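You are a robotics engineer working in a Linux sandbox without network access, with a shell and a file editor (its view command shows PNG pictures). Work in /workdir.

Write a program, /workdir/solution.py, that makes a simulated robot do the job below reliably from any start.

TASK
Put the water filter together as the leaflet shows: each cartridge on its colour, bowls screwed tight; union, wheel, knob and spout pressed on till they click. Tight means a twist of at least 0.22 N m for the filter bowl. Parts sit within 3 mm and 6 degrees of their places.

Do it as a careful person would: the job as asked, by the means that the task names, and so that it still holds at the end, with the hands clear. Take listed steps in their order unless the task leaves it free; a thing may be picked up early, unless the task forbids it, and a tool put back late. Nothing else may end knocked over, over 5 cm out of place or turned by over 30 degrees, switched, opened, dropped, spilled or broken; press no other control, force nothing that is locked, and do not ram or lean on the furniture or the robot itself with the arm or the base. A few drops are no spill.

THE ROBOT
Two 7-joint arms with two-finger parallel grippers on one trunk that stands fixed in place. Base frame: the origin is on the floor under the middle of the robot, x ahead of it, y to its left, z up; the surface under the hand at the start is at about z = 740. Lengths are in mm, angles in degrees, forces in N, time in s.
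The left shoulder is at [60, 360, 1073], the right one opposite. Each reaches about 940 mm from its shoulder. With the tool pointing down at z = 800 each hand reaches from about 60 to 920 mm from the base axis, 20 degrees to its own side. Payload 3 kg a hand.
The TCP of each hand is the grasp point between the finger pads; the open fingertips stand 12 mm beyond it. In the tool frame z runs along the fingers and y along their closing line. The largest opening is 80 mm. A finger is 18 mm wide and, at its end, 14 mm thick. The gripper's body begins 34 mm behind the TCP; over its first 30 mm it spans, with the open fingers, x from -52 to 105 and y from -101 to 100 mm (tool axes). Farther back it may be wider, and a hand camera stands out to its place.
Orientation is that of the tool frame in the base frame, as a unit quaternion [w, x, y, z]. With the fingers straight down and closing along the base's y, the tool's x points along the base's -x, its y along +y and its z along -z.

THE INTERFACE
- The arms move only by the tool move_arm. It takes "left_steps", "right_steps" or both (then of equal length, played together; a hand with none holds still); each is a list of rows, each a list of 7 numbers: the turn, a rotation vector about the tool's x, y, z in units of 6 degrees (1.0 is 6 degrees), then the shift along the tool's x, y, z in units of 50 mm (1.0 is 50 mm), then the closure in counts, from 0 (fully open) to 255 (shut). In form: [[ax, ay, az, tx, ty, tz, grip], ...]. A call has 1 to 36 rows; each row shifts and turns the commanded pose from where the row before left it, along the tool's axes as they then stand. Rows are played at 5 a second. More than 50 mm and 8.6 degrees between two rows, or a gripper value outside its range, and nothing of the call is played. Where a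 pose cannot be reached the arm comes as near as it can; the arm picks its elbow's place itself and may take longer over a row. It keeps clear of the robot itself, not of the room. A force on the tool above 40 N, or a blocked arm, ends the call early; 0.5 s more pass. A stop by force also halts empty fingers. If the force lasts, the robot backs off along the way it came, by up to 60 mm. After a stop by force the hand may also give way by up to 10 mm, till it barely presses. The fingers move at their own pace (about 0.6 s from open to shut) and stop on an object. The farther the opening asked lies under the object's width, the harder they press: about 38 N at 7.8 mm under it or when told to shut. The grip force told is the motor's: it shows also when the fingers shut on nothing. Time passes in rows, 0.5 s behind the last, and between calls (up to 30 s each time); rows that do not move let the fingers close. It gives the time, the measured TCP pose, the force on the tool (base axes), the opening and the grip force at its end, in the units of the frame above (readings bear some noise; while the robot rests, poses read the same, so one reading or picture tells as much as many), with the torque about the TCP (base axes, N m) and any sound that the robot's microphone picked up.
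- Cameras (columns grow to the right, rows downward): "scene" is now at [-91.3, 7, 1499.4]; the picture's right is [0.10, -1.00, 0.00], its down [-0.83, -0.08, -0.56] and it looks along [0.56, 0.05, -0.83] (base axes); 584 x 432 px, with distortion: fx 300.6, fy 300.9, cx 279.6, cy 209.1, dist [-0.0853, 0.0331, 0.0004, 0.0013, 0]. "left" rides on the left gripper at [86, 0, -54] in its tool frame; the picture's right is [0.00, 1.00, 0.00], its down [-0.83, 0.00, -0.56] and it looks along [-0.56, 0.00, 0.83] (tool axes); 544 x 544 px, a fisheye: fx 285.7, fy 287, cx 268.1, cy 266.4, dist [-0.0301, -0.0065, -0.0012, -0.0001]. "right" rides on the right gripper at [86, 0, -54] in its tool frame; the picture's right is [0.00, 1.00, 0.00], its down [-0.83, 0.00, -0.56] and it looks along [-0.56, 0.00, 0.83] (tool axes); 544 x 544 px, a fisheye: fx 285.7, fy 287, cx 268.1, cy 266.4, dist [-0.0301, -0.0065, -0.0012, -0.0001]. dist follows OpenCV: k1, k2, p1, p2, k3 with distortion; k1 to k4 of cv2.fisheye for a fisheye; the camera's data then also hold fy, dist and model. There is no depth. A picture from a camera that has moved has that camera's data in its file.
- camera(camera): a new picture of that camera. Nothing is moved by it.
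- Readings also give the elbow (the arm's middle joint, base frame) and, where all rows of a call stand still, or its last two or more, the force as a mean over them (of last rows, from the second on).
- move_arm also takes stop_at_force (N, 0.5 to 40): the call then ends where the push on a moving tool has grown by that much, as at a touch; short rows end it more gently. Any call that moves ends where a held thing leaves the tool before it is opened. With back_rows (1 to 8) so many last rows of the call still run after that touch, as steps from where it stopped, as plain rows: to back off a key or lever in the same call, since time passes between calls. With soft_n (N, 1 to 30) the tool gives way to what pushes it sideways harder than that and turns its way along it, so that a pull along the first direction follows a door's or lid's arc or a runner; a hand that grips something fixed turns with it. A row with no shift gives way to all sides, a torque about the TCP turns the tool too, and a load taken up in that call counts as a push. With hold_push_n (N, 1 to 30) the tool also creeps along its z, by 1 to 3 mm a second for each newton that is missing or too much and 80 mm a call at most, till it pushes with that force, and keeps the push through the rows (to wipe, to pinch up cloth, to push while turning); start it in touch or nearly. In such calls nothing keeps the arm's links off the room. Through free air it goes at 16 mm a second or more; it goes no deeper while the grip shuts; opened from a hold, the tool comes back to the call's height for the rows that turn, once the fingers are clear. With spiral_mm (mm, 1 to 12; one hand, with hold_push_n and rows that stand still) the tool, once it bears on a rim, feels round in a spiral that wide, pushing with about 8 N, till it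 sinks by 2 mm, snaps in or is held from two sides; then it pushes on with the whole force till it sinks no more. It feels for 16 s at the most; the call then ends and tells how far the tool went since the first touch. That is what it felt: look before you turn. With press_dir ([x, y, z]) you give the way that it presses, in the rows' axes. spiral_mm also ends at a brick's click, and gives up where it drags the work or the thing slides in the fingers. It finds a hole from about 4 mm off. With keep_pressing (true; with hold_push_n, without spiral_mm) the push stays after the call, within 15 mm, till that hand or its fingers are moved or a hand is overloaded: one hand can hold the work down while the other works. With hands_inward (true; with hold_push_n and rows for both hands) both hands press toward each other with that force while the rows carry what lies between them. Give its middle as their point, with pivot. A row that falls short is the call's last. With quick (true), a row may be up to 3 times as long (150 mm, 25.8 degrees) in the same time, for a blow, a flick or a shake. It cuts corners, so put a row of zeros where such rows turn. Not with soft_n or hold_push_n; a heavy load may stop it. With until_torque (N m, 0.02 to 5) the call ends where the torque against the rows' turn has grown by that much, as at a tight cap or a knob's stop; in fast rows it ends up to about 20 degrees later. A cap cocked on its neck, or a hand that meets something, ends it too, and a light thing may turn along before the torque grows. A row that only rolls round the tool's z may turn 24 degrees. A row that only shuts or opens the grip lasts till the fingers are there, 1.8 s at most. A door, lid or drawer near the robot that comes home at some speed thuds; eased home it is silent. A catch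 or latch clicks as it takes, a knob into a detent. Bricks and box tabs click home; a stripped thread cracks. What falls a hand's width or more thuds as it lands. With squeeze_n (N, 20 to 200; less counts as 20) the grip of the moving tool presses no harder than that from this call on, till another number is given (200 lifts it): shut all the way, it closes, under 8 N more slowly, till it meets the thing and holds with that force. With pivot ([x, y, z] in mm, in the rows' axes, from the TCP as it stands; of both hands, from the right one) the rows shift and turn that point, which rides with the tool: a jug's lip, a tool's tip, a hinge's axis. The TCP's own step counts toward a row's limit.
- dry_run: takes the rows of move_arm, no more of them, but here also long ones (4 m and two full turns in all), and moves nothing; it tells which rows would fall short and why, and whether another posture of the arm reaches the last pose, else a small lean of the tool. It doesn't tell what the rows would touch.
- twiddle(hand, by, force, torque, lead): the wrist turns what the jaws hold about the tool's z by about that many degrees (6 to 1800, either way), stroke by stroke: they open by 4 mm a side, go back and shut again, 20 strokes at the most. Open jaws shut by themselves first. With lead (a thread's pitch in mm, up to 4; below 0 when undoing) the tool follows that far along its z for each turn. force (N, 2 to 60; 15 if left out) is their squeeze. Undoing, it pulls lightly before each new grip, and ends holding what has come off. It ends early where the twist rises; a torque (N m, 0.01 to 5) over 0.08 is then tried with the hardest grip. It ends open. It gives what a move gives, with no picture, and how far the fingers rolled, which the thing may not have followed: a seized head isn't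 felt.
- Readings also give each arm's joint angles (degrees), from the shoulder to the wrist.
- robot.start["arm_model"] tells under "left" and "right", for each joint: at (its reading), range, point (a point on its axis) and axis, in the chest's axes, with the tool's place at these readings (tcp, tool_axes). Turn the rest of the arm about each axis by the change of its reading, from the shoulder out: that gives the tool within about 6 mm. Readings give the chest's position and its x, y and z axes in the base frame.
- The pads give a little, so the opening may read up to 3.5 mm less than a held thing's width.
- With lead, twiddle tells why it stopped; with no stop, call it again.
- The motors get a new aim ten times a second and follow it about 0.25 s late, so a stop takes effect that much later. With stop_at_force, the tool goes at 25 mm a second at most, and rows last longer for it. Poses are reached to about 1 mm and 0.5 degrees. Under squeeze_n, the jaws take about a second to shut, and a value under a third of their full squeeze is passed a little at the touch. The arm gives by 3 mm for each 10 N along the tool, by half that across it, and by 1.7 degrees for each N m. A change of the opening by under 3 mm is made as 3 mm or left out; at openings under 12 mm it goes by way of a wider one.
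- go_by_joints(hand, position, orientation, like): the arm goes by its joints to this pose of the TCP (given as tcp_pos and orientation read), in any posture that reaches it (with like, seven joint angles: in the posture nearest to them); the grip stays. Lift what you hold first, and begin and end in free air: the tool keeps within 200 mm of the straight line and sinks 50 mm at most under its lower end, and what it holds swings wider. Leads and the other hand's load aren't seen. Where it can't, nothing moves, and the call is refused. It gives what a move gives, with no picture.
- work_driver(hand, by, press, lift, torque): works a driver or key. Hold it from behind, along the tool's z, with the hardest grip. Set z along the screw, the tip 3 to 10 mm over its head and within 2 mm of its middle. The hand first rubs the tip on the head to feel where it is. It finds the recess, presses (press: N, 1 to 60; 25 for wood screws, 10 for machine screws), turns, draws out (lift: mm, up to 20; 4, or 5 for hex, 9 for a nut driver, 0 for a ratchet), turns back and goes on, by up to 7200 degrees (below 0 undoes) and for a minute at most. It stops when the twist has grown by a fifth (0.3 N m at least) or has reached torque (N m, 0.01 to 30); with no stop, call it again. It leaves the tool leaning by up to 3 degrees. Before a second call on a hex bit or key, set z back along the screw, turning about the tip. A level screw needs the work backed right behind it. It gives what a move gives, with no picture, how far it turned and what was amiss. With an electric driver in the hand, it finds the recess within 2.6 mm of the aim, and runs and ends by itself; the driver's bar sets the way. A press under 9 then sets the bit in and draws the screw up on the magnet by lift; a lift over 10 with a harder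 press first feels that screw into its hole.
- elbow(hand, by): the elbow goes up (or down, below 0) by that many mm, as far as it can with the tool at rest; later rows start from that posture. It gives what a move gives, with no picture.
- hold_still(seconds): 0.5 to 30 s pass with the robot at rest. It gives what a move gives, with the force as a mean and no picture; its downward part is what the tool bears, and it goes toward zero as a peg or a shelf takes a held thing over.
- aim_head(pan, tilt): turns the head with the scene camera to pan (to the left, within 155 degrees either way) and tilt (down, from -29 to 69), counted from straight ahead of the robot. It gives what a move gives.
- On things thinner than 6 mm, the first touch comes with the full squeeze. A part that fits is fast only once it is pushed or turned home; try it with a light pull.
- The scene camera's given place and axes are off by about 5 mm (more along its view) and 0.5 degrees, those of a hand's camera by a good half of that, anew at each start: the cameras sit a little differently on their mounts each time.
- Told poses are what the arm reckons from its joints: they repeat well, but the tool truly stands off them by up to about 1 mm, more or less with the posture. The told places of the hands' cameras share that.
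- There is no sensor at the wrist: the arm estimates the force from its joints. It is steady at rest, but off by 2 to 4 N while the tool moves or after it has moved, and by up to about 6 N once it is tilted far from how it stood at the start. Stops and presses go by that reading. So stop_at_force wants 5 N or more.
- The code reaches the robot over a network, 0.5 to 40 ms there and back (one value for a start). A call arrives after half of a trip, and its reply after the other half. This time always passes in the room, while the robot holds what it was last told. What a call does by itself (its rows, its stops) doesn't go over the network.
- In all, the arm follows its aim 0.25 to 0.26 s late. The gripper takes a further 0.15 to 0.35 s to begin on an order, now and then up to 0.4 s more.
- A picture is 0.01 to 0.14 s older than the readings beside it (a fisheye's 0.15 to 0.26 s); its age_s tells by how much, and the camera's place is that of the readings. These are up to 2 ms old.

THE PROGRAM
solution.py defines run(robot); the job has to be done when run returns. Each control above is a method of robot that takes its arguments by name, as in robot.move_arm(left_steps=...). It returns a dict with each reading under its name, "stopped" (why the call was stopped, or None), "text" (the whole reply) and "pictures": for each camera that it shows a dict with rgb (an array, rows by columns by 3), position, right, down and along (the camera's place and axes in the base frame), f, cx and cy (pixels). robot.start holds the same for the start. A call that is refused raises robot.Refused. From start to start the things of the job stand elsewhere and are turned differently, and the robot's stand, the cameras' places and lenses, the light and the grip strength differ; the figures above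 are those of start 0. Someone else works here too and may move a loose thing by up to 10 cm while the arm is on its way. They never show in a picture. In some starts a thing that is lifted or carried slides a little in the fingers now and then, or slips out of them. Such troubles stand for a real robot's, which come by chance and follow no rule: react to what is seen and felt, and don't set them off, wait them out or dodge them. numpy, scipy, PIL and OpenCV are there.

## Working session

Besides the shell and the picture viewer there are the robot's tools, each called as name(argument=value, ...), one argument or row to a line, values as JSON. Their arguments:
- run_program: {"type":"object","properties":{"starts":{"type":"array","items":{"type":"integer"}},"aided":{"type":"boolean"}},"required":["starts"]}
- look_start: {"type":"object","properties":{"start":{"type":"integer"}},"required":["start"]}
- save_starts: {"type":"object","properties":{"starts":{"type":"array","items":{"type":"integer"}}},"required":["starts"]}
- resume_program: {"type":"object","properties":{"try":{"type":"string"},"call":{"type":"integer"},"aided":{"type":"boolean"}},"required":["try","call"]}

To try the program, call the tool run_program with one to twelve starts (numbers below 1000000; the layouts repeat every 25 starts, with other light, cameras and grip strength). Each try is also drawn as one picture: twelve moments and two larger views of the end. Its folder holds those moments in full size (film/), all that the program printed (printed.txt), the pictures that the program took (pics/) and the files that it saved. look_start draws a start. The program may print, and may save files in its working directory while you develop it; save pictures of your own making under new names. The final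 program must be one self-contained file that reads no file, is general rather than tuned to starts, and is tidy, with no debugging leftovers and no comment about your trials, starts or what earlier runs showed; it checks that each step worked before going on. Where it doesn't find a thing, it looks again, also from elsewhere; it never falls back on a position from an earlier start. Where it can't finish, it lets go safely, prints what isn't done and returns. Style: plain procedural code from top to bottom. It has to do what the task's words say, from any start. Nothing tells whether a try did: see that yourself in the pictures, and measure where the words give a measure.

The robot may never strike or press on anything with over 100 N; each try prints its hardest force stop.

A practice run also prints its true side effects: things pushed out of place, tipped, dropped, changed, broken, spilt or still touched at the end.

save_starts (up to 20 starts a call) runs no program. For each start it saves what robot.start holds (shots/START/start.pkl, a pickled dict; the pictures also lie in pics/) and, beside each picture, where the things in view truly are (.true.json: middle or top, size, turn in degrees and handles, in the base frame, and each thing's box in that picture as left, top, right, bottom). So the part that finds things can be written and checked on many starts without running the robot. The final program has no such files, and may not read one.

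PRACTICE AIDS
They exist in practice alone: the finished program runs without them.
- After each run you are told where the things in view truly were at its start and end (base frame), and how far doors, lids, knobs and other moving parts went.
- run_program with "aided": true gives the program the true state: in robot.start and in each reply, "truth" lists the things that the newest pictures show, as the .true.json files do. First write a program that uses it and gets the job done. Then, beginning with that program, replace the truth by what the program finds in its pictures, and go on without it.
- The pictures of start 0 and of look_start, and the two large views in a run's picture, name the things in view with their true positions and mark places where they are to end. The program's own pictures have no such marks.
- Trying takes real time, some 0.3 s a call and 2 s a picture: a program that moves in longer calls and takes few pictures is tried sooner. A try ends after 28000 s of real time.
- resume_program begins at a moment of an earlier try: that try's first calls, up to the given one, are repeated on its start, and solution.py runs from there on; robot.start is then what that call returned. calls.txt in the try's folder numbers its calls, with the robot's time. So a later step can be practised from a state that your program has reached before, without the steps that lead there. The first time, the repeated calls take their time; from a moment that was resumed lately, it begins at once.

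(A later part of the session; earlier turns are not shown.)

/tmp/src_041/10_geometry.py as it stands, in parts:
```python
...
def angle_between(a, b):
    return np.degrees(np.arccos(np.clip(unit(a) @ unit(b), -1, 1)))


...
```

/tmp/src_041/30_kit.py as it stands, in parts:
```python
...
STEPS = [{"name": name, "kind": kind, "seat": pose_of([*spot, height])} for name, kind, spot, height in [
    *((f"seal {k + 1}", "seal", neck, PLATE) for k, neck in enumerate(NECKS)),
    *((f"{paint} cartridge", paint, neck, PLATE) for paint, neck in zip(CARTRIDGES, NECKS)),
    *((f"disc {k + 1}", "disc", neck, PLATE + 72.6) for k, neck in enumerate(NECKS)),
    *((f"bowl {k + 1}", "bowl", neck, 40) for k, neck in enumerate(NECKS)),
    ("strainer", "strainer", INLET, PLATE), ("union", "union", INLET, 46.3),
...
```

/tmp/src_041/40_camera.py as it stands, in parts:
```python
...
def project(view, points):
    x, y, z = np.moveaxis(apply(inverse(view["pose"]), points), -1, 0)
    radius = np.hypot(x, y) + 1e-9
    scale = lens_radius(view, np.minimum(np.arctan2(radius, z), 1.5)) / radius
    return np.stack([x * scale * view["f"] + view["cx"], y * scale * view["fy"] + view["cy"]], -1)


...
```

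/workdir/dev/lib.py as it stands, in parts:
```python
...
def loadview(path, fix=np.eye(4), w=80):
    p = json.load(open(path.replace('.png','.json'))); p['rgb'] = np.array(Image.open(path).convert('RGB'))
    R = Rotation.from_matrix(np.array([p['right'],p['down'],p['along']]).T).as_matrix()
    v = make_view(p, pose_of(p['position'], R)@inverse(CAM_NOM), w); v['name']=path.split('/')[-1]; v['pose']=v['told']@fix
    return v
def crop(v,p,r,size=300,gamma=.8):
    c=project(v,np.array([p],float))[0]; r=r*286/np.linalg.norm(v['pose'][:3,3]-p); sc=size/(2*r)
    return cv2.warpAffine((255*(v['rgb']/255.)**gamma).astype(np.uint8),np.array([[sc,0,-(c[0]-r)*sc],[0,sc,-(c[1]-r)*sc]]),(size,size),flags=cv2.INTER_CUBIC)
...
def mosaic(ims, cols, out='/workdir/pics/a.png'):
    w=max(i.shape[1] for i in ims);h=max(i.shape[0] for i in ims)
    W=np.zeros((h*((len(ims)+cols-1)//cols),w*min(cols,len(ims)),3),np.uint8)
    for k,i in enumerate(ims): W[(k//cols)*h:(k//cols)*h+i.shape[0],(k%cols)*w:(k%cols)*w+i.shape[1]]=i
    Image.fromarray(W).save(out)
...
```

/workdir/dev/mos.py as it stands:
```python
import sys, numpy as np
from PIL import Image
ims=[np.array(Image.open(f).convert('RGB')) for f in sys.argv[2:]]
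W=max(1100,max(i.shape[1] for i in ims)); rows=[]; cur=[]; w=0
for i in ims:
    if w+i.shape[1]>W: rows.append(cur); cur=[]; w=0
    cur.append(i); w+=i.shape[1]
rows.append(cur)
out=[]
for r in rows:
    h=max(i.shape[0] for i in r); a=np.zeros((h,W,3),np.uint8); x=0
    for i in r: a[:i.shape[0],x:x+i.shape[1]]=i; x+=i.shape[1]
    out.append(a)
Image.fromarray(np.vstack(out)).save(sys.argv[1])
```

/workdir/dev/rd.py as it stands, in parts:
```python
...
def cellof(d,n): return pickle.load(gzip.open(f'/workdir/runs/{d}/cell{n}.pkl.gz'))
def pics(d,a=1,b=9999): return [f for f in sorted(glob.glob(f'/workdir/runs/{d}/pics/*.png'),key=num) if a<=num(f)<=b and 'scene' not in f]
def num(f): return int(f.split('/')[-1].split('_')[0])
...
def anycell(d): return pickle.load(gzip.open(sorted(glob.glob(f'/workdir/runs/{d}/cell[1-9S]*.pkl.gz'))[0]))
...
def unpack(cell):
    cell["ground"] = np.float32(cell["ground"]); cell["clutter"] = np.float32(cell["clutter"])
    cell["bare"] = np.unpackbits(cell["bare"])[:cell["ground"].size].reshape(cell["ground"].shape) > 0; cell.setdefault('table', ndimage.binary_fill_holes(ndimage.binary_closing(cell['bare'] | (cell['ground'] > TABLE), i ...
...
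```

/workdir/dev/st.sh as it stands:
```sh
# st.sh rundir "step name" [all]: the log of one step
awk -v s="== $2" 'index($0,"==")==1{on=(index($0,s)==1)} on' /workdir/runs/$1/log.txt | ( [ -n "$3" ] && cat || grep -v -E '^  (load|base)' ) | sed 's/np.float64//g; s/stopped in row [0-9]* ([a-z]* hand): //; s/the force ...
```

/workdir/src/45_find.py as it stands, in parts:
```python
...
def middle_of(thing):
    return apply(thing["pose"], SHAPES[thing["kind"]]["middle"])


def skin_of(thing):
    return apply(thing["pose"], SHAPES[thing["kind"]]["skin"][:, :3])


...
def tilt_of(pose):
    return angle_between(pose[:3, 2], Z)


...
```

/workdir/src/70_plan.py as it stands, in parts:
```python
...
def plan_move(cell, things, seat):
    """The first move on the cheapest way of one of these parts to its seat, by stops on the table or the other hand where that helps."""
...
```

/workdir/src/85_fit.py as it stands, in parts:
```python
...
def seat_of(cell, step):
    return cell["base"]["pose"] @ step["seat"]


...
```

run_program(
  starts=[61,62,72,73,74],
  aided=true,
)

```text
start 61: the program ran to its end; ended at 1639 s after 825 calls; force stops 0; side effects: none; picture: runs/044_start61/film.png
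truly, at the start (base frame, mm): filter base middle [635.0, 29.0, 770.0], turned -175.0 degrees; bowl seal middle [594.0, 325.0, 758.0], turned -83.0 degrees; sediment cartridge middle [515.0, 487.0, 790.0], turned 27.0 degrees; centring disc middle [583.0, 402.0, 760.0], turned -83.0 degrees; bowl seal middle [678.0, 336.0, 758.0], turned -83.0 degrees; carbon cartridge middle [754.0, 519.0, 790.0], turned 110.0 degrees; centring disc middle [690.0, 417.0, 759.0], turned 100.0 degrees; bowl seal middle [762.0, 346.0, 758.0], turned -83.0 degrees; mineral cartridge middle [484.0, 398.0, 790.0], turned -34.0 degrees; centring disc middle [813.0, 442.0, 751.0], turned 1.0 degrees; inlet strainer middle [520.0, 283.0, 764.0], turned 71.0 degrees; filter bowl middle [724.0, -237.0, 777.0], turned 174.0 degrees; filter bowl middle [638.0, -367.0, 776.0], turned -130.0 degrees; filter bowl middle [575.0, -223.0, 776.0], turned -172.0 degrees; hose union middle [643.0, 497.0, 764.0], turned 140.0 degrees; month wheel middle [620.0, -153.0, 756.0], turned -133.0 degrees
truly, at the end (base frame, mm): filter base middle [634.0, 29.0, 770.0], turned -176.0 degrees; bowl seal middle [545.0, -7.0, 777.0], turned -63.0 degrees; sediment cartridge middle [728.0, 6.0, 817.0], turned -59.0 degrees; centring disc middle [545.0, -8.0, 859.0], turned 177.0 degrees; bowl seal middle [637.0, -1.0, 777.0], turned -151.0 degrees; carbon cartridge middle [636.0, 0.0, 817.0], turned -20.0 degrees; centring disc middle [636.0, 0.0, 859.0], turned 147.0 degrees; bowl seal middle [728.0, 6.0, 777.0], turned -122.0 degrees; mineral cartridge middle [545.0, -7.0, 817.0], turned -15.0 degrees; centring disc middle [728.0, 7.0, 859.0], turned -54.0 degrees; filter bowl middle [636.0, -1.0, 837.0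], turned -88.0 degrees; filter bowl middle [728.0, 6.0, 837.0], turned 147.0 degrees; filter bowl middle [545.0, -7.0, 837.0], turned -42.0 degrees; hose union middle [763.0, 80.0, 802.0], turned -176.0 degrees; month wheel middle [677.0, 74.0, 790.0], turned 139.0 degrees; flow knob middle [585.0, 68.0, 793.0], turned -125.0 degrees
The filter is assembled.

start 62: the program ran to its end; ended at 3026 s after 1857 calls; force stops 0; side effects: none; picture: runs/044_start62/film.png
truly, at the start (base frame, mm): filter base middle [327.0, -40.0, 770.0], turned -78.0 degrees; bowl seal middle [380.0, 213.0, 758.0], turned -90.0 degrees; sediment cartridge middle [305.0, 466.0, 758.0], turned 8.0 degrees; centring disc middle [402.0, 312.0, 759.0], turned 5.0 degrees; bowl seal middle [465.0, 213.0, 758.0], turned -90.0 degrees; carbon cartridge middle [663.0, 387.0, 758.0], turned 95.0 degrees; centring disc middle [281.0, 152.0, 752.0], turned -20.0 degrees; bowl seal middle [550.0, 213.0, 758.0], turned -90.0 degrees; mineral cartridge middle [522.0, 390.0, 790.0], turned 15.0 degrees; centring disc middle [575.0, 280.0, 759.0], turned -172.0 degrees; inlet strainer middle [343.0, 156.0, 756.0], turned -69.0 degrees; filter bowl middle [548.0, -473.0, 775.0], turned -135.0 degrees; filter bowl middle [420.0, -474.0, 775.0], turned -164.0 degrees; filter bowl middle [432.0, -381.0, 776.0], turned -171.0 degrees; hose union middle [276.0, 243.0, 764.0], turned 48.0 degrees; month wheel middle [358.0, -335.0, 756.0], turned -80.0 degrees
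truly, at the end (base frame, mm): filter base middle [327.0, -40.0, 770.0], turned -77.0 degrees; bowl seal middle [375.0, -124.0, 777.0], turned 13.0 degrees; sediment cartridge middle [336.0, 56.0, 817.0], turned 72.0 degrees; centring disc middle [356.0, -33.0, 859.0], turned -58.0 degrees; bowl seal middle [356.0, -34.0, 777.0], turned 75.0 degrees; carbon cartridge middle [356.0, -33.0, 817.0], turned 27.0 degrees; centring disc middle [376.0, -123.0, 859.0], turned -45.0 degrees; bowl seal middle [337.0, 56.0, 777.0], turned 87.0 degrees; mineral cartridge middle [376.0, -124.0, 817.0], turned -47.0 degrees; inlet strainer middle [343.0, 154.0, 756.0], turned -70.0 degrees; filter bowl middle [356.0, -34.0, 837.0], turned -133.0 degrees; filter bowl middle [720.0, -908.0, 768.0], turned 115.0 degrees; filter bowl middle [336.0, 56.0, 837.0], turned -33.0 degrees; hose union middle [279.0, 238.0, 764.0], turned 49.0 degrees; month wheel middle [358.0, -335.0, 756.0], turned -80.0 degrees; flow knob middle [281.0, -327.0, 760.0], turned 157.0 degrees
Not done: bowl 3, strainer, union, wheel, knob, spout

start 72: the program crashed; ended at 472 s after 307 calls; force stops 0; side effects: none; picture: runs/044_start72/film.png
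truly, at the start (base frame, mm): filter base middle [582.0, -8.0, 770.0], turned 1.0 degrees; bowl seal middle [546.0, 267.0, 758.0], turned -90.0 degrees; sediment cartridge middle [602.0, 437.0, 790.0], turned -120.0 degrees; centring disc middle [475.0, 324.0, 759.0], turned -65.0 degrees; bowl seal middle [631.0, 268.0, 758.0], turned -90.0 degrees; carbon cartridge middle [750.0, 420.0, 790.0], turned 8.0 degrees; centring disc middle [646.0, 367.0, 759.0], turned 152.0 degrees; bowl seal middle [716.0, 269.0, 758.0], turned -90.0 degrees; mineral cartridge middle [466.0, 457.0, 790.0], turned -126.0 degrees; centring disc middle [715.0, 347.0, 760.0], turned -90.0 degrees; inlet strainer middle [409.0, 284.0, 756.0], turned 13.0 degrees; filter bowl middle [528.0, -163.0, 769.0], turned 1.0 degrees; filter bowl middle [581.0, -434.0, 776.0], turned 33.0 degrees; filter bowl middle [527.0, -271.0, 777.0], turned 31.0 degrees; hose union middle [460.0, 389.0, 764.0], turned 163.0 degrees; month wheel middle [703.0, -357.0, 756.0], turned 145.0 degrees
truly, at the end (base frame, mm): filter base middle [581.0, -8.0, 770.0], turned 1.0 degrees; bowl seal middle [672.0, 23.0, 788.0], turned -23.0 degrees; sediment cartridge middle [488.0, 21.0, 817.0], turned 76.0 degrees; centring disc middle [479.0, 314.0, 759.0], turned -64.0 degrees; bowl seal middle [488.0, 20.0, 778.0], turned -106.0 degrees; carbon cartridge middle [812.0, 414.0, 759.0], turned 91.0 degrees; centring disc middle [650.0, 356.0, 760.0], turned 153.0 degrees; bowl seal middle [581.0, 22.0, 777.0], turned -90.0 degrees; mineral cartridge middle [467.0, 503.0, 759.0], turned -179.0 degrees; centring disc middle [718.0, 340.0, 760.0], turned -89.0 degrees; inlet strainer middle [409.0, 284.0,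 756.0], turned 13.0 degrees; filter bowl middle [528.0, -163.0, 769.0], turned 1.0 degrees; filter bowl middle [581.0, -434.0, 776.0], turned 33.0 degrees; filter bowl middle [527.0, -271.0, 777.0], turned 31.0 degrees; hose union middle [463.0, 378.0, 764.0], turned 164.0 degrees; month wheel middle [703.0, -357.0, 756.0], turned 145.0 degrees
Traceback (most recent call last):
  File "solution.py", line 2137, in run
    if not any(advance(cell, step) for _ in range(TRIES)):
           ~~~^^^^^^^^^^^^^^^^^^^^^^^^^^^^^^^^^^^^^^^^^^^
  File "solution.py", line 2137, in <genexpr>
    if not any(advance(cell, step) for _ in range(TRIES)):
               ~~~~~~~^^^^^^^^^^^^
  File "solution.py", line 2123, in advance
    return move.get("hand") == hand and take(cell, move, views) and shift_part(cell, step, move)
                                                                    ~~~~~~~~~~^^^^^^^^^^^^^^^^^^
  File "solution.py", line 2084, in shift_part
    cell["missed"] += [(hand, move["to"] @ inverse(cell["held"][hand]["grasp"]))] * holds(cell, hand)
                      ~~~~~~~~~~~~~~~~~~~~~~~~~~~~~~~~~~~~~~~~~~~~~~~~~~~~~~~~~~~~^~~~~~~~~~~~~~~~~~~
TypeError: can't multiply sequence by non-int of type 'numpy.bool'

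start 73: the program ran to its end; ended at 1538 s after 782 calls; force stops 2, the hardest at 48 N; side effects: none; picture: runs/044_start73/film.png
truly, at the start (base frame, mm): filter base middle [536.0, 95.0, 770.0], turned 12.0 degrees; bowl seal middle [476.0, 346.0, 758.0], turned -89.0 degrees; sediment cartridge middle [556.0, 536.0, 790.0], turned -98.0 degrees; centring disc middle [474.0, 424.0, 760.0], turned -89.0 degrees; bowl seal middle [561.0, 348.0, 758.0], turned -89.0 degrees; carbon cartridge middle [637.0, 492.0, 790.0], turned 84.0 degrees; centring disc middle [709.0, 557.0, 751.0], turned -35.0 degrees; bowl seal middle [646.0, 349.0, 758.0], turned -89.0 degrees; mineral cartridge middle [433.0, 535.0, 790.0], turned -72.0 degrees; centring disc middle [674.0, 436.0, 759.0], turned 4.0 degrees; inlet strainer middle [404.0, 307.0, 764.0], turned 84.0 degrees; filter bowl middle [574.0, -277.0, 776.0], turned -120.0 degrees; filter bowl middle [622.0, -124.0, 777.0], turned 30.0 degrees; filter bowl middle [521.0, -153.0, 777.0], turned 114.0 degrees; hose union middle [366.0, 368.0, 763.0], turned -166.0 degrees; month wheel middle [443.0, -66.0, 756.0], turned -60.0 degrees
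truly, at the end (base frame, mm): filter base middle [536.0, 96.0, 770.0], turned 13.0 degrees; bowl seal middle [619.0, 145.0, 777.0], turned -139.0 degrees; sediment cartridge middle [439.0, 105.0, 817.0], turned -158.0 degrees; centring disc middle [619.0, 145.0, 859.0], turned 171.0 degrees; bowl seal middle [529.0, 125.0, 777.0], turned -138.0 degrees; carbon cartridge middle [529.0, 124.0, 817.0], turned -7.0 degrees; centring disc middle [529.0, 124.0, 859.0], turned -157.0 degrees; bowl seal middle [439.0, 105.0, 777.0], turned -150.0 degrees; mineral cartridge middle [619.0, 145.0, 817.0], turned 51.0 degrees; centring disc middle [439.0, 105.0, 859.0], turned -40.0 degrees; filter bowl middle [439.0, 105.0, 837.0], turned 153.0 degrees; filter bowl middle [529.0, 125.0, 837.0], turned -2.0 degrees; filter bowl middle [619.0, 145.0, 837.0], turned 42.0 degrees; hose union middle [416.0, 26.0, 802.0], turned 13.0 degrees; month wheel middle [500.0, 45.0, 790.0], turned -66.0 degrees; flow knob middle [590.0, 65.0, 793.0], turned 154.0 degrees
The filter is assembled.

start 74: the program ran to its end; ended at 2042 s after 1027 calls; force stops 0; side effects: none; picture: runs/044_start74/film.png
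truly, at the start (base frame, mm): filter base middle [479.0, 111.0, 770.0], turned 23.0 degrees; bowl seal middle [430.0, 313.0, 758.0], turned -90.0 degrees; sediment cartridge middle [489.0, 570.0, 758.0], turned -179.0 degrees; centring disc middle [306.0, 313.0, 751.0], turned 72.0 degrees; bowl seal middle [515.0, 313.0, 758.0], turned -90.0 degrees; carbon cartridge middle [714.0, 476.0, 758.0], turned -85.0 degrees; centring disc middle [515.0, 391.0, 760.0], turned -90.0 degrees; bowl seal middle [600.0, 313.0, 758.0], turned -90.0 degrees; mineral cartridge middle [404.0, 566.0, 758.0], turned 3.0 degrees; centring disc middle [569.0, 504.0, 759.0], turned 146.0 degrees; inlet strainer middle [355.0, 459.0, 764.0], turned 172.0 degrees; filter bowl middle [425.0, -374.0, 776.0], turned -168.0 degrees; filter bowl middle [595.0, -176.0, 776.0], turned 177.0 degrees; filter bowl middle [335.0, -185.0, 776.0], turned -108.0 degrees; hose union middle [423.0, 438.0, 764.0], turned 173.0 degrees; month wheel middle [444.0, -245.0, 756.0], turned -101.0 degrees
truly, at the end (base frame, mm): filter base middle [478.0, 112.0, 770.0], turned 24.0 degrees; bowl seal middle [549.0, 176.0, 777.0], turned 41.0 degrees; sediment cartridge middle [381.0, 102.0, 817.0], turned 159.0 degrees; centring disc middle [549.0, 175.0, 859.0], turned 58.0 degrees; bowl seal middle [466.0, 140.0, 777.0], turned -110.0 degrees; carbon cartridge middle [465.0, 139.0, 817.0], turned 69.0 degrees; centring disc middle [381.0, 102.0, 859.0], turned 84.0 degrees; bowl seal middle [381.0, 101.0, 777.0], turned -170.0 degrees; mineral cartridge middle [549.0, 176.0, 817.0], turned -6.0 degrees; centring disc middle [465.0, 138.0, 859.0], turned -175.0 degrees; filter bowl middle [550.0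, 176.0, 837.0], turned 155.0 degrees; filter bowl middle [381.0, 102.0, 837.0], turned 169.0 degrees; filter bowl middle [465.0, 139.0, 837.0], turned 120.0 degrees; hose union middle [373.0, 19.0, 802.0], turned 24.0 degrees; month wheel middle [453.0, 54.0, 790.0], turned -161.0 degrees; flow knob middle [537.0, 92.0, 793.0], turned -27.0 degrees
The filter is assembled.
```

```bash
cd /workdir; sh dev/st.sh 044_start72 "seal 3" all | head -50; sh dev/st.sh 044_start72 "black" | head -60
```

```text
== seal 3 call 212
inspect left seal r0.65 d1.4 t1/0
seal 3 left cost 2.5 lean 0.0 seat t 323.5 430
 pregrasp r0.62 d1.3 t1/0 moved [-0.1 0. -0.1] paint 0.9 0.9
 down [ 0.4 -0.6 0.2] None
 shut 3.8 35.1 of 3.9
 base [0. 0.2 0.2] 0.0 [0.72, 0.72, 0.72]
 watch [ 75 -24 290] 7.8 0.9 0.1
 base [ 0.2 -0.1 -0.1] 0.0 [0.67, 0.67, 0.67]
 side [-0.7 -1.3 -0.8] 0.7
 load [-0.1 2. 0.3] [-0.8 -1.1 -0. ] 0.5
 load [-0.2 2.2 0.9] [-0.9 0.1 0. ] 0.5
 load is r0.00 d2.5 t1/0 w 3.8
 insert [ 0.1 0.3 16.8] [-1.3, -0.3, 4.0] 0
 work [ 0.6 -0.8 3.9] [-4.1, 2.8, 19.7]
 work [ 0.8 -0.8 3.7] [-6.6, 3.4, 28.6]
 work [ 0.5 -1.1 3.8] [-4.5, 1.2, 28.7]
 ! short left [ -2.3 3. -16.3] [ 0.3 0.1 -0.3] [675. 21.9 832.1] [33.0, 44.9, -5.0, 90.8, 4.8, 43.9, -78.3] left joints allow a tu
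 base [-1.3 1.3 -0.1] 0.6 [0.69, 0.69, 0.69]
 seen [-2.1 -4.8 0.5] r0.41 d11.3 t1/14 1.2
 work [2.9 0.7 5.5] [0.9, 3.5, 15.8]
 work [ 3.3 -0.3 2.2] [3.2, 6.1, 27.0]
 work [ 3.2 -0.4 1.9] [10.4, 3.1, 29.1]
 ! short left [ -6.9 5.7 -17.8] [ 1.2 -1.4 -0.6] [676.2 25.1 830.1] [44.1, 47.0, -17.8, 90.0, 16.5, 46.9, -8.7] 1373.0] left joint
 base [ 0. -1.7 -0.6] -0.6 [0.74, 0.74, 0.74]
 seen [ 1.3 -1. 0.5] r0.27 d9.9 t1/18 0.9
== black cartridge call 294
inspect left black r0.68 d1.3 t0/0
black cartridge left cost 0.0 lean 0.0 seat t 460.3 589
 pregrasp r0.66 d1.3 t0/0 moved [-0. -0. -0.1] paint 0.8 0.8
 down [ 0.5 0.5 -0.1] None
 shut 36.8 34.8 of 37.0
 ! move_arm None the held thing left the tool; the commanded pose is now the measured one
```

```bash
cd /workdir; grep -n "^==" runs/044_start62/log.txt | tr '\n' ';'; sh dev/st.sh 044_start62 "bowl 1" | grep -v -E "^(leaflet|union|wheel|knob|spout|strainer)" | head -70
```

```text
1:== seal 1 call None;32:== seal 2 call 166;49:== seal 3 call 205;67:== cream cartridge call 243;105:== black cartridge call 320;130:== orange cartridge call 373;146:== disc 1 call 405;164:== disc 2 call 436;182:== disc 3 call 467;200:== bowl 1 call 500;229:== bowl 2 call 553;258:== bowl 3 call 606;== bowl 1 call 500
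inspect right bowl r0.45 d1.0 t90/90
bowl 1 right cost 11.8 lean 50.0 [512. -36. 740.] t 927.6 1100
 pregrasp r0.45 d1.1 t90/90 moved [-0.1 -0. 0.1] paint 0.9 0.8
 down [ 0.5 -0. 0.3] None
 shut 55.9 37.9 of 57.0
 put down [0.3 0.2 1.3] 55.9
inspect right bowl r0.48 d1.0 t0/0
bowl 1 right cost 0.0 lean 0.0 seat t 967.2 1142
 pregrasp r0.48 d1.1 t0/0 moved [-0. 0. -0.2] paint 0.7 0.8
 down [ 0.7 -0.4 -0.3] None
 shut 33.0 38.1 of 34.4
 watch [225 -24 340] 9.5 1.0 0.2
 side [-1.7 0.2 2.5] 0.6
 insert [-0.7 0.4 5.8] [-1.0, -0.1, 1.1] 0
 ! twiddle None the twist at the wrist rose to the torque asked for
 twiddle -0.9 [734.0, 7, [0.07, -0.05, 0.14], 51.0]
 ! twiddle None the twist at the wrist rose to the torque asked for
 twiddle -0.9 [1.0, 2, [-0.07, -0.05, 0.01], 51.0]
 seen [ 0.3 0.5 -0.7] r0.45 d1.6 t0/0 0.5
```

```bash
cd /workdir; sh dev/st.sh 044_start62 "bowl 3" | grep -v -E "^(leaflet|union|wheel|knob|spout|strainer)" | head -50; ls runs/044_start72/s0* | xargs -n1 basename | tr '\n' ' '; python dev/mos.py /tmp/m.png runs/044_start72/s01[0-9]_*seal.jpg
```

```text
== bowl 3 call 606
inspect right bowl r0.01 d432.5 t0/0
bowl ['r0.06 d314.5 t91/0 c0.06', 'r0.05 d300.3 t88/0 c0.05']
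bowl ['r0.13 d40.3 t1/0 c0.09', 'r0.07 d63.4 t1/0 c0.06']
surveyed call 695 1362.5 1744
bowl ['r0.05 d319.9 t90/0 c0.05', 'r0.05 d324.3 t87/0 c0.05']
bowl ['r0.08 d39.7 t0/0 c0.07', 'r0.06 d60.2 t92/0 c0.06']
surveyed call 777 1478.5 1900
bowl ['r0.05 d299.5 t89/0 c0.05', 'r0.04 d343.1 t91/0 c0.04']
bowl ['r0.11 d43.9 t1/0 c0.09', 'r0.11 d39.1 t1/0 c0.09']
surveyed call 859 1593.4 2036
bowl ['r0.05 d308.2 t92/0 c0.05', 'r0.05 d333.7 t93/0 c0.05']
bowl ['r0.11 d41.5 t1/0 c0.07', 'r0.07 d119.1 t93/0 c0.07']
surveyed call 941 1709.3 2197
bowl ['r0.05 d350.2 t93/0 c0.05', 'r0.05 d297.3 t92/0 c0.05']
bowl ['r0.11 d49.0 t1/0 c0.09', 'r0.09 d54.5 t1/0 c0.08']
surveyed call 1024 1826.6 2349
bowl ['r0.04 d336.0 t91/0 c0.04', 'r0.04 d347.3 t92/0 c0.04']
bowl ['r0.09 d51.5 t2/0 c0.08', 'r0.08 d53.2 t91/0 c0.06']
surveyed call 1106 1942.0 2508
bowl ['r0.05 d343.2 t88/0 c0.05', 'r0.04 d329.9 t90/0 c0.04']
bowl ['r0.08 d61.8 t93/0 c0.07', 'r0.07 d52.8 t90/0 c0.06']
surveyed call 1189 2058.4 2678
bowl ['r0.05 d303.6 t91/0 c0.05', 'r0.05 d310.4 t95/0 c0.05']
bowl ['r0.13 d36.9 t1/0 c0.09', 'r0.07 d57.9 t1/0 c0.06']
surveyed call 1273 2176.5 2851
bowl ['r0.05 d271.8 t91/0 c0.05', 'r0.05 d343.7 t91/0 c0.05']
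bowl ['r0.12 d45.2 t1/0 c0.09', 'r0.09 d60.6 t1/0 c0.08']
surveyed call 1355 2292.7 3003
bowl ['r0.05 d305.9 t91/0 c0.05', 'r0.05 d360.7 t92/0 c0.05']
bowl ['r0.14 d36.9 t0/0 c0.09', 'r0.09 d76.5 t89/0 c0.07']
surveyed call 1439 2409.6 3169
bowl ['r0.05 d295.9 t88/0 c0.05', 'r0.05 d340.4 t90/0 c0.05']
bowl ['r0.14 d42.7 t0/0 c0.10', 'r0.07 d115.5 t89/0 c0.06']
surveyed call 1523 2528.9 3336
bowl ['r0.06 d355.0 t86/0 c0.06', 'r0.05 d344.6 t87/0 c0.05']
bowl ['r0.12 d42.9 t2/0 c0.09', 'r0.08 d49.7 t92/0 c0.06']
surveyed call 1606 2645.7 3484
bowl ['r0.05 d318.5 t88/0 c0.05', 'r0.05 d290.0 t93/0 c0.05']
bowl ['r0.07 d60.1 t91/0 c0.06', 'r0.07 d115.9 t88/0 c0.06']
surveyed call 1689 2762.0 3647
bowl ['r0.04 d293.2 t86/0 c0.04', 'r0.04 d314.2 t91/0 c0.04']
bowl ['r0.13 d30.6 t1/0 c0.09', 'r0.12 d45.7 t1/0 c0.09']
surveyed call 1773 2879.8 3817
bowl ['r0.05 d313.1 t91/0 c0.05', 'r0.05 d360.2 t91/0 c0.05']
bowl ['r0.12 d40.0 t0/0 c0.09', 'r0.07 d68.6 t87/0 c0.06']
surveyed call 1855 2993.7 3977
END ['bowl 3', 'strainer', 'union', 'wheel', 'knob', 'spout'] 3025.7 3996
s000_inspect_seal.jpg s001_pregrasp_seal.jpg s002_hover_seal.jpg s003_fit_seal.jpg s004_fit_seal.jpg s005_inspect_seal.jpg s006_pregrasp_seal.jpg s007_hover_seal.jpg s008_fit_seal.jpg s009_inspect_seal.jpg s010_pregrasp_seal.jpg s011_hover_seal.jpg s012_fit_seal.jpg s013_fit_seal.jpg s014_inspect_cream.jpg s015_pregrasp_cream.jpg s016_hover_cream.jpg s017_fit_cream.jpg s018_inspect_black.jpg s019_pregrasp_black.jpg 
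```

View /tmp/m.png

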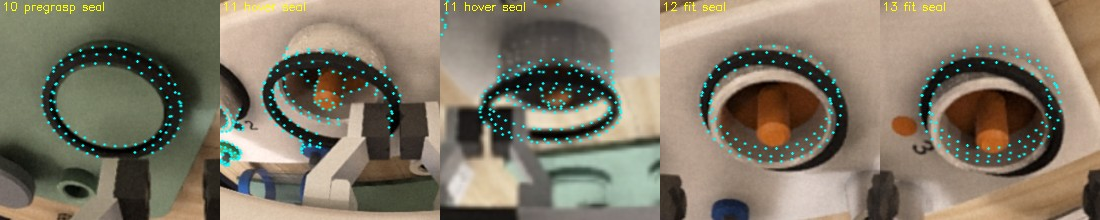

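```bash
cd /workdir; for f in runs/0{35,36,39,41,44}_*/log.txt; do awk '/^ work/{w=$0} /^ seen/{if(w!=""){print w" | "$0; w=""}}' $f; done | sed 's/  */ /g; s/\[ /[/g' | python3 -c "
import sys,re
R=[]
for l in sys.stdin:
    m=re.match(r' ?work \[(.*?)\] \[.*?\] \| ?seen \[(.*?)\] r([\d.]+) d([\d.]+) t(\d+)/(\d+)',l)
    if m: R.append((float(m[3]),float(m[1].split()[2]),float(m[4]),int(m[6]),m[2]))
print(len(R)); print('home', sorted(r[0] for r in R if r[3]<4 and r[2]<4)); print('heights', sorted(r[1] for r in R if r[3]<4 and r[2]<4)[-12:])
for r in R:
    if not(r[3]<4 and r[2]<4): print(r)
"; cd dev; python - <<'E'
from rd import *
d='044_start62'
for n in (9,10,11):
    c=cellof(d,n); print(n,[(middle_of(t).round().tolist(),round(tilt_of(t['pose']))) for t in c['things'] if t['kind']=='bowl' and 'seat' not in t])
for s in ('S1','S2','S3'): c=cellof(d,s); print(s,c['calls'],[(middle_of(t).round().tolist(),t['pose'][:3,2].round(2).tolist()) for t in c['things'] if t['kind']=='bowl' and 'seat' not in t])
E
sh st.sh 044_start62 "bowl 2" | head -8
```

```text
78
home [0.48, 0.49, 0.55, 0.57, 0.57, 0.59, 0.59, 0.6, 0.6, 0.63, 0.63, 0.64, 0.64, 0.64, 0.65, 0.65, 0.65, 0.65, 0.66, 0.66, 0.66, 0.66, 0.67, 0.67, 0.67, 0.67, 0.68, 0.68, 0.68, 0.68, 0.69, 0.69, 0.69, 0.69, 0.69, 0.7, 0.7, 0.7, 0.7, 0.7, 0.7, 0.7, 0.7, 0.7, 0.7, 0.71, 0.71, 0.71, 0.71, 0.71, 0.71, 0.71, 0.72, 0.72, 0.72, 0.72, 0.72, 0.72, 0.72, 0.72, 0.72, 0.72, 0.72, 0.72, 0.74, 0.74, 0.74, 0.74, 0.74, 0.75, 0.75]
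heights [-0.2, -0.2, -0.1, -0.1, -0.1, 0.1, 0.2, 0.2, 0.5, 0.7, 1.0, 16.1]
(0.38, 16.5, 3.8, 11, '0.7 0.4 9.8')
(0.46, 11.1, 2.0, 10, '0.5 -0.5 8.9')
(0.38, 19.3, 9.6, 20, '0.1 0.7 0.6')
(0.37, 2.4, 8.3, 17, '-3.7 -1. 0.7')
(0.5, 7.6, 9.1, 12, '-3.1 0.8 0.9')
(0.41, 3.8, 11.3, 14, '-2.1 -4.8 0.5')
(0.27, 1.9, 9.9, 18, '1.3 -1. 0.5')
9 [([432.0, -380.0, 776.0], 90), ([420.0, -474.0, 774.0], 84), ([548.0, -473.0, 775.0], 100)]
10 [([420.0, -474.0, 774.0], 84), ([548.0, -473.0, 775.0], 100)]
11 [([420.0, -474.0, 774.0], 84)]
S1 122 [([432.0, -380.0, 776.0], [-0.15, 0.99, -0.0]), ([420.0, -474.0, 774.0], [0.82, 0.57, 0.11]), ([548.0, -473.0, 775.0], [0.02, -0.98, -0.18])]
S2 695 []
S3 777 []
== bowl 2 call 553
inspect right bowl r0.48 d0.7 t101/101
bowl 2 right cost 12.5 lean 50.0 [ 528. -116. 740.] t 1097.7 1338
 pregrasp r0.49 d0.7 t101/101 moved [ 0.1 0. -0.1] paint 0.9 0.9
 down [0.6 0.5 0.4] None
 shut 55.9 38.4 of 57.0
 put down [ 0.2 -0.6 -0.3] 55.9
inspect right bowl r0.45 d0.8 t0/0
```

View /workdir/runs/044_start62/film.png

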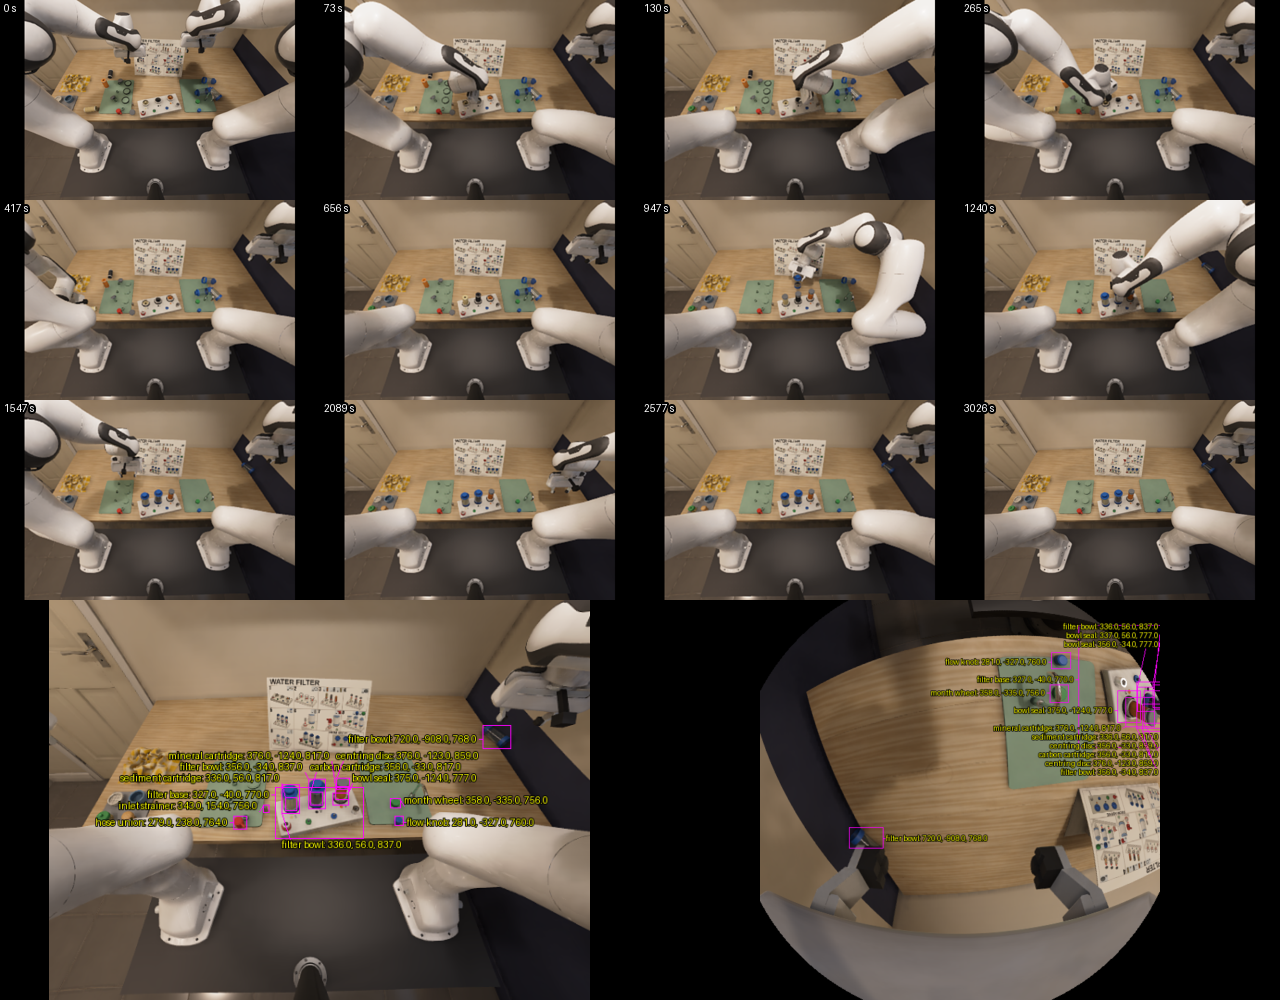

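```bash
cd /workdir/dev; sed -n '500,572p' ../runs/044_start62/calls.txt | awk '{printf "%s %s %s; ", $1,$2,$4}'; python - <<'E'
from rd import *
d='044_start62'; p=np.array([420,-474,774.])
ims=[]; m=anycell(d)['mounts']
for f in pics(d,480,600):
    v=loadview(f,m['left' if 'left' in f else 'right']); c=project(v,p[None])[0]; r=p-v['pose'][:3,3]
    if angle_between(r,v['pose'][:3,2])<52 and np.linalg.norm(r)<520:
        im=crop(v,p,130,260).copy(); cv2.putText(im,v['name'],(2,12),0,.45,(255,255,0),1); ims.append(im)
print(len(ims)); mosaic(ims[:12],4,'/tmp/m.png')
E
```

```text
500 913.9 camera; 501 916.7 dry_run; 502 922.7 move_arm; 503 922.7 camera; 504 922.9 dry_run; 505 927.6 move_arm; 506 927.6 camera; 507 930.2 dry_run; 508 934.3 move_arm; 509 934.4 camera; 510 934.5 dry_run; 511 938.7 move_arm; 512 940.5 move_arm; 513 941.9 move_arm; 514 942.0 dry_run; 515 947.3 move_arm; 516 947.3 camera; 517 948.9 move_arm; 518 950.6 move_arm; 519 951.9 move_arm; 520 953.2 move_arm; 521 955.3 elbow; 522 955.4 dry_run; 523 962.3 move_arm; 524 962.3 camera; 525 962.5 dry_run; 526 967.2 move_arm; 527 967.3 camera; 528 968.7 dry_run; 529 972.4 move_arm; 530 972.5 camera; 531 972.6 dry_run; 532 975.6 move_arm; 533 977.5 move_arm; 534 978.8 move_arm; 535 978.9 dry_run; 536 982.2 move_arm; 537 982.2 camera; 538 983.0 dry_run; 539 988.4 move_arm; 540 993.9 move_arm; 541 993.9 camera; 542 994.2 camera; 543 997.5 move_arm; 544 997.5 dry_run; 545 1002.9 move_arm; 546 1066.6 twiddle; 547 1079.2 twiddle; 548 1080.6 move_arm; 549 1081.9 move_arm; 550 1083.0 move_arm; 551 1083.1 dry_run; 552 1085.0 move_arm; 553 1085.0 camera; 554 1087.7 dry_run; 555 1092.6 move_arm; 556 1092.6 camera; 557 1092.8 dry_run; 558 1097.7 move_arm; 559 1097.8 camera; 560 1100.4 dry_run; 561 1104.3 move_arm; 562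 1104.4 camera; 563 1104.5 dry_run; 564 1108.5 move_arm; 565 1110.4 move_arm; 566 1111.7 move_arm; 567 1111.8 dry_run; 568 1116.5 move_arm; 569 1121.2 move_arm; 570 1121.2 camera; 571 1122.8 move_arm; 572 1124.7 move_arm; 3
```

View /tmp/m.png

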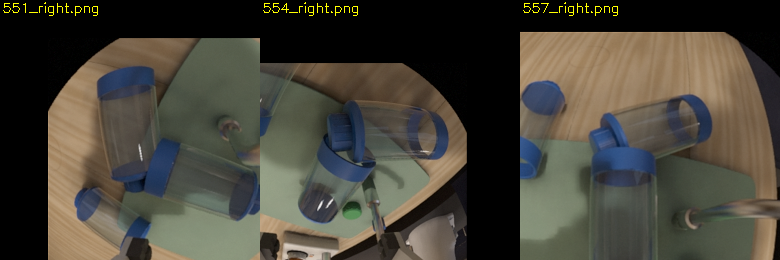

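```bash
cd /workdir/dev; python - <<'E'
from rd import *
d='044_start62'; p=np.array([480,-540,774.])
ims=[]; m=anycell(d)['mounts']
for f in pics(d,558,680):
    v=loadview(f,m['left' if 'left' in f else 'right']); c=project(v,p[None])[0]; r=p-v['pose'][:3,3]
    if angle_between(r,v['pose'][:3,2])<60 and np.linalg.norm(r)<720:
        im=crop(v,p,260,300).copy(); cv2.putText(im,v['name'],(2,12),0,.45,(255,255,0),1); ims.append(im)
print(len(ims),[num(f) for f in pics(d,545,640)]); mosaic(ims[:8],4,'/tmp/m.png')
cell=unpack(cellof(d,9)); cell['reading']={}
bs=[t for t in cell['things'] if t['kind']=='bowl' and 'seat' not in t]
for i,a in enumerate(bs):
    m=plan_move(cell,[a],seat_of(cell,STEPS[9])); g=m['from']@m['grip']
    print(middle_of(a).round(),round(m['cost'],1),m['hand'],m['gap'],g[:3,3].round(),[round(cKDTree(skin_of(a)).query(skin_of(b))[0].min(),1) for b in bs], skin_of(a)[:,2].min().round(1))
E
ls ../runs/044_start62/film | head -20
```

```text
10 [548, 551, 554, 557, 565, 573, 576, 579, 586, 590, 591, 604, 607, 610, 613, 621, 629, 632, 635]
[ 432. -380.  776.] 13.8 right 14.0 [ 426. -346.  776.] [np.float64(0.0), np.float64(1.1), np.float64(50.5)] 747.7
[ 420. -474.  774.] 38.8 right 14.0 [ 398. -491.  776.] [np.float64(1.1), np.float64(0.0), np.float64(43.1)] 740.0
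[ 548. -473.  775.] 14.7 right 14.0 [ 548. -507.  769.] [np.float64(50.5), np.float64(43.1), np.float64(0.0)] 740.3
00_0s.png
01_73s.png
02_130s.png
03_265s.png
04_417s.png
05_656s.png
06_947s.png
07_1240s.png
08_1547s.png
09_2089s.png
10_2577s.png
11_3026s.png
```

View /tmp/m.png

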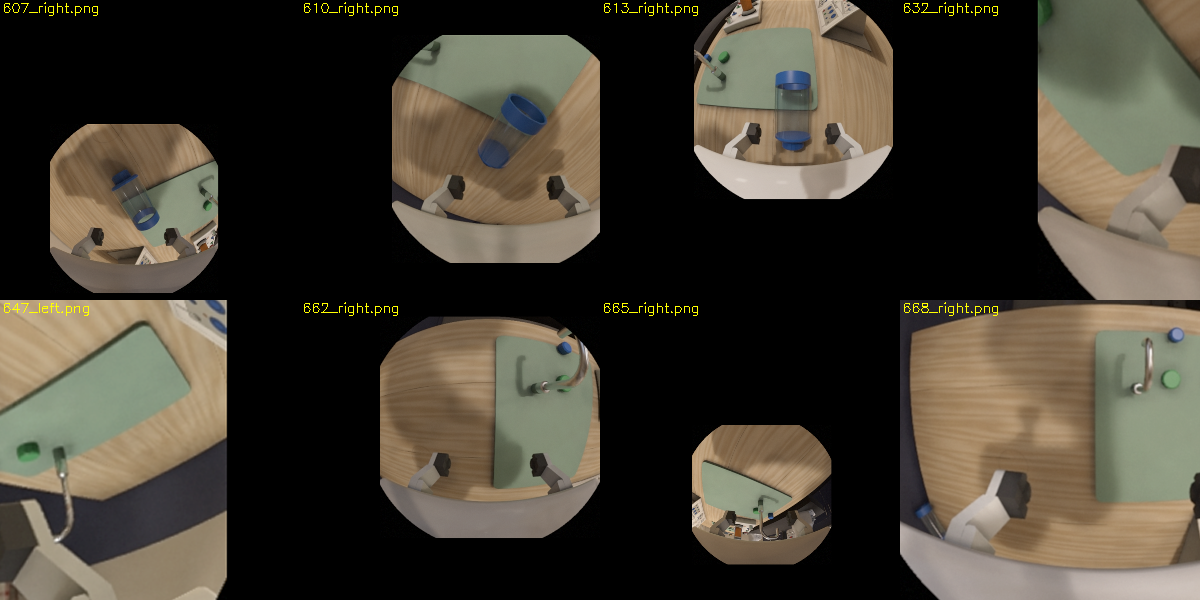

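```bash
cd /workdir; nproc; free -m | head -2; grep -h END runs/044_*/log.txt; for s in 61 73 74; do echo "-- $s"; grep -E "^ *! |surveyed|refit|regain|regrip|SPOIL|nudge|harder|spiral|blocked" runs/044_start$s/log.txt | grep -v "rose to the torque" | grep -v "move_arm snap" | sed 's/  */ /g' | cut -c1-140; done
```

```text
2
               total        used        free      shared  buff/cache   available
Mem:            3987         380        3467          13         389        3606
END [] 1638.5 2101
END ['bowl 3', 'strainer', 'union', 'wheel', 'knob', 'spout'] 3025.7 3996
END [] 1538.2 1960
END [] 2041.9 2453
-- 61
surveyed call 123 155.2 268
 ! short left [ 1.3 1.9 -15.3] [-0.2 0.1 0. ] [730.6 6. 827.5] [18.9, 57.4, 13.4, 69.4, -13.8, 54.5, -96.0] 1373.1] left joints allow a turn
 ! short left [ -1.3 2.9 -13.5] [0. 0. 0.] [546.9 -9.2 827.3] [23.7, 33.4, 13.5, 113.8, -13.5, 34.2, -54.4] 1374.8] left joints allow a turn
SPOIL loose
 refit
 ! short left [ 2.3 -0.7 12.3] [ 0.3 -0.1 0.3] [678.2 73.7 799.3] [6.0, 43.5, 19.3, 99.3, -7.4, 34.7, -59.6] left joints allow a turn about 
 ! short left [ -3.5 -0.1 -13.3] [-0.2 -0.1 0.1] [678.8 73.6 846.8] [5.2, 41.0, 20.1, 100.0, -6.8, 36.7, -59.7] 1375.1] left joints allow a 
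 ! short left [ 1.2 -0.5 12.5] [ 0.3 -0.1 -0.1] [678.2 73.7 799.3] [5.7, 43.5, 19.5, 99.5, -7.7, 34.6, -59.9] left joints allow a turn about
 ! short left [ -2.7 -0.1 -12.5] [-0.1 0.2 0.1] [678.4 74.7 846.8] [4.8, 40.9, 20.5, 100.3, -7.0, 36.4, -60.1] 1] left joints allow a turn a
 refit
 ! short left [ 2. -0.8 12.3] [-0. 0.1 -0.1] [678.2 73.8 799.4] [13.1, 41.6, 11.6, 101.2, 0.1, 31.2, -49.4] left joints allow a turn about t
 ! short left [ -1.9 0.3 -12.3] [-0.1 -0.2 0.4] [678.9 74.2 846.9] [12.9, 38.9, 11.9, 101.8, 0.3, 33.5, -48.8] ] left joints allow a turn ab
 ! short left [ 2. 0.3 12.3] [ 0. -0. -0.2] [678.2 73.8 799.4] [12.9, 41.5, 11.8, 101.4, -0.5, 31.1, -49.0] left joints allow a turn about t
 ! short left [ -2.4 -0.3 -12.3] [-0.2 0.1 0. ] [677.9 73.8 846.9] [13.6, 38.6, 11.1, 102.2, 1.4, 33.1, -50.0] ] left joints allow a turn ab
SPOIL loose
 refit
-- 73
surveyed call 124 152.2 280
 ! move_arm None stopped in row 4 (left hand): the force on the tool passed its limit at 45 N (the readings are from after the stop); the co
 ! move_arm None stopped in row 5 (left hand): the force on the tool passed its limit at 48 N (the readings are from after the stop); the co
-- 74
surveyed call 122 169.8 288
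surveyed call 876 1724.8 2115
```

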